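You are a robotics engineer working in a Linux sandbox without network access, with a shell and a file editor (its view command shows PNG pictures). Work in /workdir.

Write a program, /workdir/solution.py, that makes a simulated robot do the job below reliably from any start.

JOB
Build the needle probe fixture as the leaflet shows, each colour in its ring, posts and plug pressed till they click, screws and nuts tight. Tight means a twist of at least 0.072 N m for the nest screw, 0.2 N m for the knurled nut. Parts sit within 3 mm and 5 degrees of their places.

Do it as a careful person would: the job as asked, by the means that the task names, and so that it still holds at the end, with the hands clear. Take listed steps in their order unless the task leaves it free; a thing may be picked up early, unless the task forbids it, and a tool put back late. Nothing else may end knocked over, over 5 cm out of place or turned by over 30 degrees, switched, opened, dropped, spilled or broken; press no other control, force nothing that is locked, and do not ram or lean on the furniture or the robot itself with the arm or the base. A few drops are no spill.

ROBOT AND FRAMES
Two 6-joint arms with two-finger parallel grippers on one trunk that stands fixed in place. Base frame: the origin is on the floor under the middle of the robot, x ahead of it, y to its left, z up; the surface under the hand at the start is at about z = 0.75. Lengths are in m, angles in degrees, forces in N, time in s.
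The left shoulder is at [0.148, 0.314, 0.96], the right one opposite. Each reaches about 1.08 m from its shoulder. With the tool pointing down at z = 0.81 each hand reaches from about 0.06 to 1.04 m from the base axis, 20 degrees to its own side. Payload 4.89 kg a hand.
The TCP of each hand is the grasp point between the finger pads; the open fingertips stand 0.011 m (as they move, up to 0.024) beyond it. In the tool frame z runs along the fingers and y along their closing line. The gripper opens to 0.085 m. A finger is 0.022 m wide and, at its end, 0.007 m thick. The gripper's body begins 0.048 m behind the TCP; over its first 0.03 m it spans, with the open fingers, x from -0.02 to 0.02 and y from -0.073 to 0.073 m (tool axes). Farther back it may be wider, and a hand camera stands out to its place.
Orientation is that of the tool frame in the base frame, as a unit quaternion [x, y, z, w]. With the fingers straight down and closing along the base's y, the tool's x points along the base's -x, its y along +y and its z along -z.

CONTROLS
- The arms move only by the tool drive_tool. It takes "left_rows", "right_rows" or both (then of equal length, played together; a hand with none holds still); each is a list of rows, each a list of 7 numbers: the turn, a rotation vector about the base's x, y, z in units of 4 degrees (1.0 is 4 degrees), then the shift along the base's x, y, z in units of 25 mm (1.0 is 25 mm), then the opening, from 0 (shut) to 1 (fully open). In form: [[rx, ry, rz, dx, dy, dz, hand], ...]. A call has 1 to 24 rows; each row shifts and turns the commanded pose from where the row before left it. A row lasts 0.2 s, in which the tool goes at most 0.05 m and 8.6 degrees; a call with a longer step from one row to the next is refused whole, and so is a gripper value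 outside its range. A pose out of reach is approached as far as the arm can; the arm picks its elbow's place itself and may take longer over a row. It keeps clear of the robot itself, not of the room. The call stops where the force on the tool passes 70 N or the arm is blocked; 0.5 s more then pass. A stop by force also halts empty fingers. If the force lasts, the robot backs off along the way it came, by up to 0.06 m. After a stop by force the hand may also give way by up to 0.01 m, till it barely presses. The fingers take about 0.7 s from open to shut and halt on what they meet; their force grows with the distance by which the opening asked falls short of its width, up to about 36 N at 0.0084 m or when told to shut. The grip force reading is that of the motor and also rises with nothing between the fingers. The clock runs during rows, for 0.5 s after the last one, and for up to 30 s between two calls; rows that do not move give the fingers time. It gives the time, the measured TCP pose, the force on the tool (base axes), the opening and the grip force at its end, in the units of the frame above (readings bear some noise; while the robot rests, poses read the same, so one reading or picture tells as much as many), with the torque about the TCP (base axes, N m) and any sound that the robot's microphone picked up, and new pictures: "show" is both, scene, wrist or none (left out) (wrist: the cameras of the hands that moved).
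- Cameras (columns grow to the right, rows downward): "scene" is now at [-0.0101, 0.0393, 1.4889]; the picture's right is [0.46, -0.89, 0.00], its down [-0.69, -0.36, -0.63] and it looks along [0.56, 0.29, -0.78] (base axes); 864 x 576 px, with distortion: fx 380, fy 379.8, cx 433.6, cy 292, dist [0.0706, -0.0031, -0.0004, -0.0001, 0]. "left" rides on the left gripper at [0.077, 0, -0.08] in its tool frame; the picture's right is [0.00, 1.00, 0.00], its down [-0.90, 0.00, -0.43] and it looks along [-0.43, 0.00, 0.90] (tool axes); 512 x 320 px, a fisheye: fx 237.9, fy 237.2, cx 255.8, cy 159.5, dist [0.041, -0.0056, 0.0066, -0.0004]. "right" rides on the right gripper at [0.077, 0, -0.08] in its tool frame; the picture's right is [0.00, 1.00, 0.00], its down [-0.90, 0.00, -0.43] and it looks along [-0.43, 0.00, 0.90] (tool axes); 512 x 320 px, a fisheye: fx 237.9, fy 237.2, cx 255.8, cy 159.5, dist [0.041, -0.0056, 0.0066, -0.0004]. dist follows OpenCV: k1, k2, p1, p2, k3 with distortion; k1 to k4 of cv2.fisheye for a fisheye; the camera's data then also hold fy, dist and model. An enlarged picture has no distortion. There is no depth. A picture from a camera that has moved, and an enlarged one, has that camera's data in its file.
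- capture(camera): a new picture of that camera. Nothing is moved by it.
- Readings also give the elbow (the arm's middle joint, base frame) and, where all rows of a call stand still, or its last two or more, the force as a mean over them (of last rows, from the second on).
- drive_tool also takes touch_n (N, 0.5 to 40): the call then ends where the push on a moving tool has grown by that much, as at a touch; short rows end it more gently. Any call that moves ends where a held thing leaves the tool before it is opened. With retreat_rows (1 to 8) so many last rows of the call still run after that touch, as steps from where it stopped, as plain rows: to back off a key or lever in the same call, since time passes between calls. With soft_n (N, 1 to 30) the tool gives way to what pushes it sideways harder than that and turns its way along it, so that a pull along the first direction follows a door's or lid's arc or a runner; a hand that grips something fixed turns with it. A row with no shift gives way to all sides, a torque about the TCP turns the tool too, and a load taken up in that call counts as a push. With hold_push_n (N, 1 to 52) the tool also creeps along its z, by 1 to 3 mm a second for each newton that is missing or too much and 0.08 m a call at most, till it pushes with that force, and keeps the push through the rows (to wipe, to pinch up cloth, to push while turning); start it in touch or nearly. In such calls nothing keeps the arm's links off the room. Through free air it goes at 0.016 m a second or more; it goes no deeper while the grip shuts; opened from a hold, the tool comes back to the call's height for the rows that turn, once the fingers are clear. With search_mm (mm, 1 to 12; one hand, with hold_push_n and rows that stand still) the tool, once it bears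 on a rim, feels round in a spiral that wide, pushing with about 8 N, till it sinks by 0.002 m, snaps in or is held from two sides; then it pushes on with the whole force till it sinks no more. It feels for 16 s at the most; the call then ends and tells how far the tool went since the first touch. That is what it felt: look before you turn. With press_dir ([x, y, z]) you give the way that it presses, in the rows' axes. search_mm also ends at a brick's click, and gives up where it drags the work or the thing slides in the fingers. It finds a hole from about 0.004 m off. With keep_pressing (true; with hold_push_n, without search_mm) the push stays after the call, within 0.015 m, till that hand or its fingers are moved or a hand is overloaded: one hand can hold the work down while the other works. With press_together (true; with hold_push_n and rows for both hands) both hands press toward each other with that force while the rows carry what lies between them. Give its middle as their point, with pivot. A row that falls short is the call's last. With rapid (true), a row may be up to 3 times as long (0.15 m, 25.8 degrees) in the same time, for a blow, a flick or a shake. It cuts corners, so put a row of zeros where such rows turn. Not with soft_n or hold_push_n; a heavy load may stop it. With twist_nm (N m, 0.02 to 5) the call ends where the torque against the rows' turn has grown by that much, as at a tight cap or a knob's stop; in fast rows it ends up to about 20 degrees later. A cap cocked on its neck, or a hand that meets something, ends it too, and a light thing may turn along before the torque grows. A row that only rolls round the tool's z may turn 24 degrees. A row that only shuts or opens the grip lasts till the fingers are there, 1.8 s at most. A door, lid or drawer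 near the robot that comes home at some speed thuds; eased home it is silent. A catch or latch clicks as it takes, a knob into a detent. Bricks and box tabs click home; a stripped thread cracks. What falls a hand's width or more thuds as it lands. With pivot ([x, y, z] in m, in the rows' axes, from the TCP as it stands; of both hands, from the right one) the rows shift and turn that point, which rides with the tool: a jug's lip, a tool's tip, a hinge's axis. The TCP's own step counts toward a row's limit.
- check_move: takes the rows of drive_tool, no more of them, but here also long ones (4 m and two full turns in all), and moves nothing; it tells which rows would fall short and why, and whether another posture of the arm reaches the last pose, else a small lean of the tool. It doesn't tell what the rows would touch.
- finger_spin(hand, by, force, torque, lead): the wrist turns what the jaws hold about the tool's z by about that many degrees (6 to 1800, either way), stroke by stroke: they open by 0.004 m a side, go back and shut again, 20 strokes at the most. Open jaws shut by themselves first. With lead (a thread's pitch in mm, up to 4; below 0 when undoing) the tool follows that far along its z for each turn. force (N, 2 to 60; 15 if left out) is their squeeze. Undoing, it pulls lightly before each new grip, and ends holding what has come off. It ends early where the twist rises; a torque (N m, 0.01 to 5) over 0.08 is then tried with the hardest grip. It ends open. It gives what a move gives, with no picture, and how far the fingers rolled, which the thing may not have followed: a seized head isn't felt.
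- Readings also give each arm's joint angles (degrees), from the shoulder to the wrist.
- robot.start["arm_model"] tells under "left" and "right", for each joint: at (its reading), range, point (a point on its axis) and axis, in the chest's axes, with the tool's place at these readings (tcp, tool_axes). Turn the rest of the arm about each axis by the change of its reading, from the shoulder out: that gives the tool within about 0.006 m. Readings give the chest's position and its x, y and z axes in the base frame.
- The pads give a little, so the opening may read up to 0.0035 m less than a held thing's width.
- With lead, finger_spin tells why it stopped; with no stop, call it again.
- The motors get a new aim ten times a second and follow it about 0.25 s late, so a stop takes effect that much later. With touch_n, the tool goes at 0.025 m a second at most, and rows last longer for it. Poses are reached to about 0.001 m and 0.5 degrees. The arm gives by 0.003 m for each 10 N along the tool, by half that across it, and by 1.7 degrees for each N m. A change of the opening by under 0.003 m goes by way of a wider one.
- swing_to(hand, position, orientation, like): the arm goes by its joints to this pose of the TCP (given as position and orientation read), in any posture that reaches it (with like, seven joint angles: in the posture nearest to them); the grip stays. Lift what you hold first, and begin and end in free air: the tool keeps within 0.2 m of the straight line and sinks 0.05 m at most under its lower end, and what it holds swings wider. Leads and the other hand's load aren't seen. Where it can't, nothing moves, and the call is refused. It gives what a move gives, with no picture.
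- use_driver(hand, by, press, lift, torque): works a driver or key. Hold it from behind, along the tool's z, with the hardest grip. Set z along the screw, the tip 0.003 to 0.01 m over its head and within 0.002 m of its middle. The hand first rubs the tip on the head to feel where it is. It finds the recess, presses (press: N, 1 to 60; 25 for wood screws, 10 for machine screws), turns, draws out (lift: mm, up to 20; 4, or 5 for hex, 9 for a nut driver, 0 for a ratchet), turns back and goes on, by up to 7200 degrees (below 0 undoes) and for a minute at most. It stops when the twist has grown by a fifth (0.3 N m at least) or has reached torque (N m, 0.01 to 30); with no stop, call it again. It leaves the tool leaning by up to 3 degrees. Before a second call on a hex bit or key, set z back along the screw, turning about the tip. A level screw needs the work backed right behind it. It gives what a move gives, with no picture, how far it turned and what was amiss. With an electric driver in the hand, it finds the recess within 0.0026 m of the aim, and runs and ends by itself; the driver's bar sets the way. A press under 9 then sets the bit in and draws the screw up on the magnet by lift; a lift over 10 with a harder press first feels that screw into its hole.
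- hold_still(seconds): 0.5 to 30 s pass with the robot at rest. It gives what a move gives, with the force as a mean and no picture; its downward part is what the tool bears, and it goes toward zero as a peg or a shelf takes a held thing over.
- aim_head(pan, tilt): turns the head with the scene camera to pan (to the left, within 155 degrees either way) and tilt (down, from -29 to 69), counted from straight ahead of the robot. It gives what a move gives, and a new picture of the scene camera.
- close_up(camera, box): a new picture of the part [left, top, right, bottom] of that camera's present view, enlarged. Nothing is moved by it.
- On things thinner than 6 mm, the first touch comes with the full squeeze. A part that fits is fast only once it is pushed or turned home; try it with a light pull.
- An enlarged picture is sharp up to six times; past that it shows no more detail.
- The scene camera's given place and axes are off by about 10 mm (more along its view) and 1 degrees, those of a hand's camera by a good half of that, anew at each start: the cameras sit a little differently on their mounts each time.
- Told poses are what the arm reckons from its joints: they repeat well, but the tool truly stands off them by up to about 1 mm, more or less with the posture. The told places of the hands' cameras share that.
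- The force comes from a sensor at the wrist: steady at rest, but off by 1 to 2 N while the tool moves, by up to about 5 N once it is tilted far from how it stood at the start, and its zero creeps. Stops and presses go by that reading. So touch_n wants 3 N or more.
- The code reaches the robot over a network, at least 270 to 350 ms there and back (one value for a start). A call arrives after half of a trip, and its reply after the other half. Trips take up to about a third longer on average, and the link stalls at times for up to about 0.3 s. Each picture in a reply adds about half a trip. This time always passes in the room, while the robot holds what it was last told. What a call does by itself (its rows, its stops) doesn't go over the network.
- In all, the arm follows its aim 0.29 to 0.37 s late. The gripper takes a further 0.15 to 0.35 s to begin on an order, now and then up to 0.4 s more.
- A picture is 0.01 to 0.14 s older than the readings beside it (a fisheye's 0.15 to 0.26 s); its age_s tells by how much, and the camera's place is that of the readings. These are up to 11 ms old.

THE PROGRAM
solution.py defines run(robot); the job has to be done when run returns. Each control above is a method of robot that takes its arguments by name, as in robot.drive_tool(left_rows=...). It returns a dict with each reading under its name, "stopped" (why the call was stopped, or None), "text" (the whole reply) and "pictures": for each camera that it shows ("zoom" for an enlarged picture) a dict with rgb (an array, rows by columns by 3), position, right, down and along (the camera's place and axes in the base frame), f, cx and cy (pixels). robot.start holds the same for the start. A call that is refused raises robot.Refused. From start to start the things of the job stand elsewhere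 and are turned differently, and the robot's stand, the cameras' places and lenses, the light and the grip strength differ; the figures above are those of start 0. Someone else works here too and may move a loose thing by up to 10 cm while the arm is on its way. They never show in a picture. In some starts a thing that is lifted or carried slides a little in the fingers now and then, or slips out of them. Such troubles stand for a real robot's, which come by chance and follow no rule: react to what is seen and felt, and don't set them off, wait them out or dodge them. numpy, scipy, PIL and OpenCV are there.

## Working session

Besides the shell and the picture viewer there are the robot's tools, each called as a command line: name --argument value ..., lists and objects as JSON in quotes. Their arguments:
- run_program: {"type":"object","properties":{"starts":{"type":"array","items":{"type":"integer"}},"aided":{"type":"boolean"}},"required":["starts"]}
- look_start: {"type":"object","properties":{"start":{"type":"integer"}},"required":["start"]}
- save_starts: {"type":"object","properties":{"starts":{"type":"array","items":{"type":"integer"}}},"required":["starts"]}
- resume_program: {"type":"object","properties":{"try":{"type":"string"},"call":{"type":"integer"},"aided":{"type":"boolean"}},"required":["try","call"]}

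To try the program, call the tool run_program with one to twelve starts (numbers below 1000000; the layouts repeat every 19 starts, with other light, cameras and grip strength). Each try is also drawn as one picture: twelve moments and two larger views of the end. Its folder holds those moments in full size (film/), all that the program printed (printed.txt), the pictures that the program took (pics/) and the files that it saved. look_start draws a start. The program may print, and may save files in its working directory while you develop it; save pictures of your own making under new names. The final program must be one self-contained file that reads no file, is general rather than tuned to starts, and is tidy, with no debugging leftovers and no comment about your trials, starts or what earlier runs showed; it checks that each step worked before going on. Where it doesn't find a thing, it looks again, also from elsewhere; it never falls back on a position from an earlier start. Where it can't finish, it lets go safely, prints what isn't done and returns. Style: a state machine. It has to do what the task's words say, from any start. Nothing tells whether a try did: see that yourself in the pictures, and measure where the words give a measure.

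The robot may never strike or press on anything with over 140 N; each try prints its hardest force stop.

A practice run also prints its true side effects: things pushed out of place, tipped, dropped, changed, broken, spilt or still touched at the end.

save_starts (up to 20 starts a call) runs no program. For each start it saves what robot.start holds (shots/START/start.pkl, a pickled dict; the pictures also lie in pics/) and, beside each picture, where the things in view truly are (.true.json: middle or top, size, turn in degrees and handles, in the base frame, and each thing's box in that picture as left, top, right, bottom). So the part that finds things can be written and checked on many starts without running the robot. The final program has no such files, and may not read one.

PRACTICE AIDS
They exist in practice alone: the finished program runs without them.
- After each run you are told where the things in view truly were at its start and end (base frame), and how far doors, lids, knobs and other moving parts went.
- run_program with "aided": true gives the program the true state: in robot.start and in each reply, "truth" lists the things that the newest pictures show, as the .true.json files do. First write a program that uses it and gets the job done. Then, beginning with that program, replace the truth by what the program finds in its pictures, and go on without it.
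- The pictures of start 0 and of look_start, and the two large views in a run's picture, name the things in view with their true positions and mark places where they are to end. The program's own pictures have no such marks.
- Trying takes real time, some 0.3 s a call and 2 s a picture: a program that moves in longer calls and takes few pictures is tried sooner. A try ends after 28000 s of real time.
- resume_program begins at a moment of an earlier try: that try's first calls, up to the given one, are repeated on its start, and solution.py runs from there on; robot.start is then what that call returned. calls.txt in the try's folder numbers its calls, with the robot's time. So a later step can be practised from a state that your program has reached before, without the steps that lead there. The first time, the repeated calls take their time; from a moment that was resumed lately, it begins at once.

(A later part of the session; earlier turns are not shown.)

```bash
cd /workdir; ls; wc -l src/*.py; nproc; free -g
```

```text
dev
pics
runs
shots
solution.py
src
start0
   96 src/a_geom.py
  137 src/b_shape.py
  216 src/c_parts.py
  327 src/d_vision.py
  171 src/e_arm.py
  251 src/f_bench.py
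  465 src/g_machine.py
 1663 total
2
               total        used        free      shared  buff/cache   available
Mem:               3           0           3           0           0           3
Swap:              0           0           0
```

```bash
cd /workdir; cat src/a_geom.py src/b_shape.py src/c_parts.py
```

```text
"""Builds the needle probe fixture of the leaflet with the left arm.

Lengths are in mm and angles in degrees; a pose is a 4 x 4 matrix in the base
frame. A part's own frame has its origin under its middle, z up and x along it.
"""
from collections import namedtuple
from enum import Enum, auto
from itertools import product

import cv2
import numpy as np
from scipy.optimize import least_squares
from scipy.spatial.transform import Rotation

TABLE = 750.0
UP = np.array([0.0, 0.0, 1.0])
FINGERS_DOWN = np.diag([-1.0, 1.0, -1.0])


# ---------------------------------------------------------------- geometry

def unit(v):
    v = np.asarray(v, float)
    return v / np.maximum(np.linalg.norm(v, axis=-1, keepdims=True), 1e-9)


def turn(rotvec):
    return Rotation.from_rotvec(np.array(rotvec, float), degrees=True).as_matrix()


def rotvec_of(matrix):
    return Rotation.from_matrix(matrix).as_rotvec(degrees=True)


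def pose(place=(0, 0, 0), axes=None, yaw=0.0):
    result = np.eye(4)
    result[:3, :3] = turn(UP * yaw) if axes is None else axes
    result[:3, 3] = place
    return result


def inverse(frame):
    return pose(-frame[:3, :3].T @ frame[:3, 3], frame[:3, :3].T)


def apply(frame, points):
    return np.asarray(points, float) @ frame[:3, :3].T + frame[:3, 3]


def shifted(frame, by):
    return pose(frame[:3, 3] + by, frame[:3, :3])


def turned(frame, rotvec, about):
    """The frame after a turn (base axes) about a point."""
    matrix = turn(rotvec)
    return pose(about - matrix @ about, matrix) @ frame


def swing(a, b):
    """The shortest turn from direction a to direction b."""
    axis = np.cross(a, b)
    angle = np.degrees(np.arctan2(np.linalg.norm(axis), np.dot(a, b)))
    return unit(axis) * angle


def angle_between(a, b):
    return float(np.degrees(np.arctan2(np.linalg.norm(np.cross(a, b)), np.dot(a, b))))


def yaw_of(frame):
    return float(np.degrees(np.arctan2(frame[1, 0], frame[0, 0])))


def tilt_of(frame):
    return angle_between(frame[:3, 2], UP)


def wrap(angle):
    return (angle + 180.0) % 360.0 - 180.0


def level_gap(a, b):
    return float(np.hypot(a[0] - b[0], a[1] - b[1]))


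def compass(count):
    """Level directions, evenly spread."""
    a = np.arange(count) * 2 * np.pi / count
    return np.c_[np.cos(a), np.sin(a), 0 * a]


def corners_of(low, high):
    return np.array(list(product(*zip(low, high))), float)


# ---------------------------------------------------------------- shapes

class Shape:
    """A thing made of boxes and upright cylinders, with the edges and colours that it shows."""

    def __init__(self, step):
        self.step = step
        self.boxes, self.cylinders, self.walls = [], [], []
        self.points, self.tangents = np.zeros((0, 3)), np.zeros((0, 3))
        self.spots, self.colours = np.zeros((0, 3)), []

    def _add(self, points, tangents):
        self.points = np.vstack([self.points, points])
        self.tangents = np.vstack([self.tangents, np.broadcast_to(tangents, points.shape)])
        return self

    def line(self, a, b):
        a, b = np.array(a, float), np.array(b, float)
        count = max(1, round(np.linalg.norm(b - a) / self.step))
        return self._add(a + np.outer((np.arange(count) + 0.5) / count, b - a), unit(b - a))

    def rectangle(self, x, y, length, width, z):
        corners = [(x + i * length / 2, y + j * width / 2, z)
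                   for i, j in ((1, 1), (-1, 1), (-1, -1), (1, -1))]
        for k in range(4):
            self.line(corners[k - 1], corners[k])
        return self

    def circle(self, x, y, radius, z):
        out = compass(max(12, round(2 * np.pi * radius / self.step)))
        return self._add((x, y, z) + radius * out, np.cross(UP, out))

    def box(self, x, y, length, width, low, high, edges="top"):
        self.boxes.append((np.array([x - length / 2, y - width / 2, low]),
                           np.array([x + length / 2, y + width / 2, high])))
        if "top" in edges:
            self.rectangle(x, y, length, width, high)
        if "foot" in edges:
            self.rectangle(x, y, length, width, low)
        if "side" in edges:
            for i in (-length / 2, length / 2):
                for j in (-width / 2, width / 2):
                    self.line((x + i, y + j, low), (x + i, y + j, high))
        return self

    def cylinder(self, x, y, radius, low, high, edges="top side"):
        self.cylinders.append((x, y, radius, low, high))
        if "top" in edges:
            self.circle(x, y, radius, high)
        if "foot" in edges:
            self.circle(x, y, radius, low)
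        if "side" in edges:
            count = max(1, round((high - low) / self.step))
            self.walls += [(x, y, low + (high - low) * (k + 0.5) / count, radius, side)
                           for k in range(count) for side in (-1, 1)]
        return self

    def paint(self, colour, spots):
        self.spots = np.vstack([self.spots, spots])
        self.colours += [colour] * len(spots)
        return self

    def paint_ring(self, colour, x, y, radius, z, count=6):
        return self.paint(colour, (x, y, z) + radius * compass(count))

    def carry(self, other, offset):
        """Adds the solids of another shape."""
        dx, dy, dz = offset
        self.boxes += [(low + offset, high + offset) for low, high in other.boxes]
        self.cylinders += [(x + dx, y + dy, radius, low + dz, high + dz) for x, y, radius, low, high in other.cylinders]
        return self

    def bounds(self):
        corners = [corner for box in self.boxes for corner in box]
        for x, y, radius, low, high in self.cylinders:
            corners += [(x - radius, y - radius, low), (x + radius, y + radius, high)]
        return np.min(corners, axis=0), np.max(corners, axis=0)

    def surface(self):
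        """Points spread over all of the solids' faces."""
        def spread(low, high):
            return np.linspace(low, high, int((high - low) / 4) + 2)

        points = []
        for low, high in self.boxes:
            grid = np.stack(np.meshgrid(*map(spread, low, high)), -1).reshape(-1, 3)
            points.append(grid[((grid == low) | (grid == high)).any(1)])
        for x, y, radius, low, high in self.cylinders:
            points += [(x, y, z) + radius * compass(16) for z in spread(low, high)]
            points += [(x, y, z) + radius / 2 * compass(6) for z in (low, high)]
        return np.vstack(points)

    def distance(self, points):
        """How far each point is from the solids; below zero inside them."""
        beyond = [np.maximum(low - points, points - high) for low, high in self.boxes]
        for x, y, radius, low, high in self.cylinders:
            beyond.append(np.c_[np.linalg.norm(points[:, :2] - (x, y), axis=1) - radius,
                                np.maximum(low - points[:, 2], points[:, 2] - high)])
        return np.min([np.linalg.norm(np.maximum(gaps, 0), axis=1) + np.minimum(gaps.max(1), 0)
                       for gaps in beyond], axis=0)

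    def hides(self, points, eye, grow=-0.1):
        """Which points lie behind the solids as seen from the eye (all in the shape's frame)."""
        ray = unit(eye - points)
        ray = np.where(np.abs(ray) < 1e-9, 1e-9, ray)
        hidden = np.zeros(len(points), bool)
        for low, high in self.boxes:
            a, b = (low - grow - points) / ray, (high + grow - points) / ray
            enter, leave = np.minimum(a, b).max(1), np.maximum(a, b).min(1)
            hidden |= leave > np.maximum(enter, 0)
        for x, y, radius, low, high in self.cylinders:
            off = points[:, :2] - (x, y)
            square = (ray[:, :2] ** 2).sum(1)
            middle = -(off * ray[:, :2]).sum(1) / square
            room = middle ** 2 - ((off ** 2).sum(1) - (radius + grow) ** 2) / square
            half = np.sqrt(np.maximum(room, 0))
            a, b = (low - grow - points[:, 2]) / ray[:, 2], (high + grow - points[:, 2]) / ray[:, 2]
            enter = np.maximum(middle - half, np.minimum(a, b))
            leave = np.minimum(middle + half, np.maximum(a, b))
            hidden |= leave > np.maximum(enter, 0)
        return hidden

    def outline(self, eye):
        """Points and tangents of the edges and silhouettes that the eye sees."""
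        points, tangents = self.points, self.tangents
        if self.walls:
            walls = np.array(self.walls)
            toward = eye[:2] - walls[:, :2]
            spread = np.arccos(np.minimum(walls[:, 3] / np.linalg.norm(toward, axis=1), 1))
            a = np.arctan2(toward[:, 1], toward[:, 0]) + walls[:, 4] * spread
            rim = (walls[:, :3] + walls[:, 3:4] * np.c_[np.cos(a), np.sin(a), 0 * a])[spread > 1.2]
            points = np.vstack([points, rim])
            tangents = np.vstack([tangents, np.tile(UP, (len(rim), 1))])
        seen = ~self.hides(points, eye)
        return points[seen], tangents[seen]


# ---------------------------------------------------------------- the gripper

PAD_HALF = 11.0
Grip = namedtuple("Grip", "tool width cost")


def fingertip(opening):
    """How far the fingertips stand beyond the TCP."""
    return np.sqrt(57.15 ** 2 - (opening / 2 - 5.8) ** 2) - 32.85


def finger_shape(opening):
    tip, half = fingertip(opening), opening / 2
    shape = Shape(4)
    for side in (-1, 1):
        shape.box(0, side * (half + 3.75), 2 * PAD_HALF, 7.5, tip - 38, tip, "")
        shape.box(0, side * (half + 13), 17, 12, tip - 40, tip - 9, "")
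        shape.box(0, side * (half + 18), 39, 34, tip - 62, tip - 37, "")
    return shape.box(0, 0, 40, 146, -75, -52, "")


def hand_shape(opening):
    """The fingers with the gripper's body and its camera."""
    shape = finger_shape(opening).box(0, 0, 40, 146, -75, -42, "")
    return shape.box(0, 0, 84, 100, -230, -68, "").box(68, 0, 56, 40, -115, -66, "")


def grip(width, height, yaw=0, x=0, pitch=0, along=0, depth=0, cost=0):
    """A grip in the part's frame.

    The part's point (x, 0, height) lies 'along' from the pads' middle line and 'depth'
    from their tips. With a pitch the hand leans to the side of its camera.
    """
    axes = turn(UP * yaw) @ turn((0, -pitch, 0)) @ FINGERS_DOWN
    place = np.array([x, 0, height]) - axes @ (along, 0, fingertip(width) - depth)
    return Grip(pose(place, axes), width, cost + abs(pitch) / 5 + abs(x) / 10)


def upright_grips(width, heights, yaws=(0,), places=(0,), pitches=(0, 12, -12, 24, -24, 36, -36)):
    """Grips from above whose lowest pad corner is at one of the heights, best at the first."""
    return [grip(width, height + PAD_HALF * abs(np.sin(np.radians(pitch))) / 2, yaw, x, pitch,
                 np.sign(pitch) * PAD_HALF / 2, cost=2 * heights.index(height))
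            for height, yaw, x, pitch in product(heights, yaws, places, pitches)]


def corner_grips(width, height, radius, yaws=(0,), pitches=(36, 45, -45, -54, 90, -90, 126, 135, -135, -144)):
    """Slanted grips by the pads' corners, which can turn a part onto or off its side."""
    grips = []
    for yaw, pitch in product(yaws, pitches):
        sin, cos = np.sin(np.radians(pitch)), np.cos(np.radians(pitch))
        sunk = min(radius - 1.5, 8.0)
        along = -np.sign(round(sin * cos, 3)) * (PAD_HALF - sunk * abs(cos))
        grips.append(grip(width, height, yaw, 0, pitch, along, sunk * abs(sin), cost=4))
    return grips


# ---------------------------------------------------------------- the kit

class Kind:
    """A sort of part: its shape, the turn after which it looks the same, and how to hold it.

    'rests' are the turns from upright in which it can lie after a fall. A flat kind has none,
    but may lie aslant on something else.
    """

    def __init__(self, name, shape, symmetry, grips=(), rests=(), grid=1.2, flat=False):
        self.name, self.shape, self.symmetry, self.grid, self.flat = name, shape, symmetry, grid, flat
        self.grips = sorted(grips, key=lambda option: option.cost)
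        self.rests = [turn(rest) for rest in rests]
        self.surface = shape.surface()
        self.corners = corners_of(*shape.bounds())
        self.anchor = shape.spots[np.array(shape.colours) == shape.colours[0]].mean(0)
        self.middle = np.r_[self.corners.mean(0)[:2], self.anchor[2]]
        self.radius = float(np.linalg.norm(self.surface - self.middle, axis=1).max())

    def centre(self, frame):
        return apply(frame, self.middle)

    def attitudes(self, axes, step=None):
        """Poses in which it rests this way up on the plane z = 0, with its main colour over the origin."""
        step = step or min(15.0, np.degrees(1.5 * self.grid / self.radius))
        height = -((self.surface - self.anchor) @ axes.T)[:, 2].min()
        span = self.symmetry if abs(axes[2, 2]) > 0.9 else 360
        return [pose(UP * height, yaw=yaw) @ pose(-axes @ self.anchor, axes)
                for yaw in (np.arange(0, span, step) if span != ROUND else [0])]

    def alike(self, frame):
        """The poses that can't be told from this one."""
        if self.symmetry == ROUND and 30 < tilt_of(frame) < 150:
            frame = frame @ pose(yaw=np.degrees(np.arctan2(frame[2, 1], frame[2, 0])))
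            return [frame, frame @ pose(yaw=180)]
        return [frame @ pose(yaw=yaw) for yaw in range(0, 360, self.symmetry)]


ROUND = 15
PLATE, STUD_TOP = 13.0, 71.0
STUDS, SCREW_HOLES, DOWELS = (-85, 85), (-56, 56), (-26, 26)
POST_RINGS = {"red": (-62, -52), "black": (-26, -52)}
SOCKET = (50, -52)
PROBE_RINGS = [("black", -39, 16), ("green", -13, 16), ("red", 13, 16), ("yellow", 39, 16),
               ("red", -39, -16), ("yellow", -13, -16), ("green", 13, -16), ("white", 39, -16)]
BLOCK_SLOTS = [pose((x, y, 6)) for x, y in product((-54, -18, 18, 54), (-21, 21))]
ON_SIDE, ON_HEAD = (0, 90, 0), (0, 180, 0)


def make_base(steps=()):
    """The base, partly hidden by the parts of these steps."""
    shape = Shape(4).box(0, -7.5, 207.8, 124.8, 0, PLATE).box(*SOCKET, 29.2, 13.2, PLATE, PLATE + 6.2, "top foot")
    for stud, hole, dowel in zip(STUDS, SCREW_HOLES, DOWELS):
        shape.cylinder(stud, 0, 4, PLATE, STUD_TOP - 1, "side").circle(hole, 0, 3.1, PLATE)
        shape.cylinder(dowel, 0, 3, PLATE, PLATE + 6, "")
    for colour, (x, y) in POST_RINGS.items():
        shape.circle(x, y, 10.4, PLATE).circle(x, y, 4.6, PLATE).paint_ring(colour, x, y, 7.5, PLATE, 4)
    shape.paint("pale", [(x, y, PLATE) for x, y in product((-95, 10, 95), (-60, 45))])
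    for step in steps:
        shape.carry(step.kind.shape, step.place[:3, 3])
    return Kind("base", shape, 360, grid=4, flat=True)


def make_block():
    shape = Shape(4).box(0, 0, 140, 72, 0, 38, "top side foot")
    for slot in BLOCK_SLOTS:
        shape.circle(*slot[:2, 3], 6.25, slot[2, 3] + 53.2)
    shape.paint("black", [(x, y, 38) for x, y in product((-66, -36, 0, 36, 66), (-32, 0, 32))])
    return Kind("probe block", shape, 180, grid=4)


def make_nest():
    shape = Shape(3).box(0, 0, 130, 58, 0, 7.5, "side").rectangle(0, 0, 93.8, 58, 13)
    for side in (-1, 1):
        shape.box(side * 45.9, 0, 2, 58, 7, 13, "").box(0, side * 28, 93.8, 2, 7, 13, "")
        shape.line((side * 65, -29, 8), (side * 65, 29, 8))
        for y in (-29, 29):
            shape.line((side * 47, y, 8), (side * 65, y, 8))
        shape.circle(side * SCREW_HOLES[1], 0, 2.9, 7.7).circle(side * DOWELS[1], 0, 3.2, 7.5)
    shape.paint("pale", [(x, y, 8) for x, y in product((-58, -35, 0, 35, 58), (-19, 19))])
    grips = upright_grips(58, (2, 5), places=(0, 16, -16, 32, -32), pitches=(0, 20, -20))
    return Kind("nest", shape, 180, grips, grid=4, flat=True)


def make_board():
    shape = Shape(2.5).box(0, 0, 86, 50, 0, 1.7).box(0, 0, 19.8, 14.9, 1.7, 15.5, "top side foot")
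    shape.box(-37, 0, 10, 16, 1.7, 8.6, "top side foot")
    for _, x, y in PROBE_RINGS:
        shape.circle(x, y, 2.7, 1.7)
    shape.paint("red", [(x, y, 1.7) for x, y in product((-31, -21, 21, 31), (-15, 15))])
    shape.paint_ring("black", 0, 0, 4, 15.5, 3).paint_ring("pale", -37, 0, 2.5, 8.6, 3)
    grips = upright_grips(15, (4.5,), (0, 180)) + upright_grips(20, (4.5,), (90, 270))
    return Kind("board", shape, 360, grips, grid=3, flat=True)


def make_bridge():
    shape = Shape(4).box(0, 0, 195.7, 55.9, 0, 12, "top side")
    shape.paint("blue", [(x, y, 12) for x, y in product((-88, -62, 62, 88), (-18, 18))])
    for x in STUDS:
        shape.circle(x, 0, 5.3, 12)
    for colour, x, y in PROBE_RINGS:
        shape.circle(x, y, 9.9, 12).circle(x, y, 4.3, 12).paint_ring(colour, x, y, 7.1, 12, 2)
    grips = upright_grips(56, (2, 4, 6), (0, 180), (0, 20, -20, 40, -40), (0, 20, -20))
    return Kind("bridge", shape, 360, grips, grid=4, flat=True)


def make_screw():
    shape = Shape(0.8).cylinder(0, 0, 4.46, 11.8, 15.05, "top side foot").cylinder(0, 0, 3.64, 15, 16, "top")
    shape.circle(0, 0, 2.86, 16).cylinder(0, 0, 2.52, 1.2, 11.8, "side foot").cylinder(0, 0, 2, 0, 2, "")
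    shape.paint_ring("steel", 0, 0, 2, 15.5).paint("steel", [(0, 0, z) for z in (2, 4, 6, 8)])
    grips = [grip(8.8, 11.5, pitch=15, along=6.5), *(grip(8.8, 12, pitch=pitch, along=8) for pitch in (25, 35))]
    grips += corner_grips(8.8, 13.8, 4.4, pitches=(28, 33, 81, -99, -140, -150))
    return Kind("screw", shape, ROUND, grips, [(0, 81, 0), ON_HEAD], grid=0.9)


def make_sleeve():
    shape = Shape(1.5).cylinder(0, 0, 9, 0.4, 29.7, "top side foot").circle(0, 0, 4.55, 29.7).circle(0, 0, 4.55, 0.4)
    shape.paint_ring("white", 0, 0, 7, 30).paint_ring("white", 0, 0, 6, 15).paint_ring("white", 0, 0, 6, 3)
    return Kind("sleeve", shape, ROUND, upright_grips(18, (15, 21)) + corner_grips(18, 21, 9), [ON_SIDE])


def make_nut():
    shape = Shape(1.5).cylinder(0, 0, 12.5, 4.4, 13.9, "top side foot").circle(0, 0, 4.3, 13.9)
    shape.cylinder(0, 0, 8, 0, 4.4, "side foot").circle(0, 0, 4.3, 0)
    shape.paint_ring("brass", 0, 0, 9.5, 13).paint_ring("brass", 0, 0, 10.5, 6)
    return Kind("nut", shape, ROUND, upright_grips(24, (3.5, 7)) + corner_grips(24, 9, 12), [ON_SIDE, ON_HEAD])


def make_post(colour):
    shape = Shape(1.2).cylinder(0, 0, 7.1, 7.9, 29.9, "top side foot").circle(0, 0, 1.95, 29.9)
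    shape.cylinder(0, 0, 2.9, 0, 8, "side")
    shape.paint_ring(colour, 0, 0, 5.5, 28).paint_ring(colour, 0, 0, 5.5, 10)
    grips = upright_grips(14.4, (14, 22)) + corner_grips(14.4, 22, 7.2)
    return Kind(colour + " post", shape, ROUND, grips, [ON_SIDE, ON_HEAD])


def make_plug():
    shape = Shape(1.5).box(0, 0, 31.7, 13.9, 6, 23.5, "top side foot").box(0, 0, 24, 8, 0, 6, "side foot")
    shape.paint("orange", corners_of((-13, -4.5, 8), (13, 4.5, 22)))
    grips = upright_grips(32, (10,), (90,)) + upright_grips(14, (10,))
    grips += corner_grips(32, 17, 7, (90,)) + corner_grips(14, 17, 16)
    return Kind("plug", shape, 180, grips, [(90, 0, 0), ON_SIDE, ON_HEAD])


def make_probe(colour):
    shape = Shape(1.2).cylinder(0, 0, 6.25, 31.4, 52.3, "top side foot").cylinder(0, 0, 5.3, 52, 53.5, "top")
    shape.cylinder(0, 0, 2.45, 53, 54.1, "top").circle(0, 0, 1.45, 54.1)
    shape.cylinder(0, 0, 3, 12, 31.4, "side foot").cylinder(0, 0, 0.65, 0, 12, "side")
    shape.paint_ring(colour, 0, 0, 4.8, 50).paint_ring(colour, 0, 0, 4.8, 35)
    grips = upright_grips(12.5, (41, 46), pitches=(0, 12, 24))
    grips += corner_grips(12.5, 47, 6.2, pitches=(32, 38, 45, -45, -54, 90, -90))
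    return Kind(colour + " probe", shape, ROUND, grips, [ON_SIDE])


BASE, BLOCK, NEST, BOARD, BRIDGE = make_base(), make_block(), make_nest(), make_board(), make_bridge()
SCREW, SLEEVE, NUT, PLUG = make_screw(), make_sleeve(), make_nut(), make_plug()
POSTS = {colour: make_post(colour) for colour in POST_RINGS}
PROBES = {colour: make_probe(colour) for colour, _, _ in PROBE_RINGS}
```

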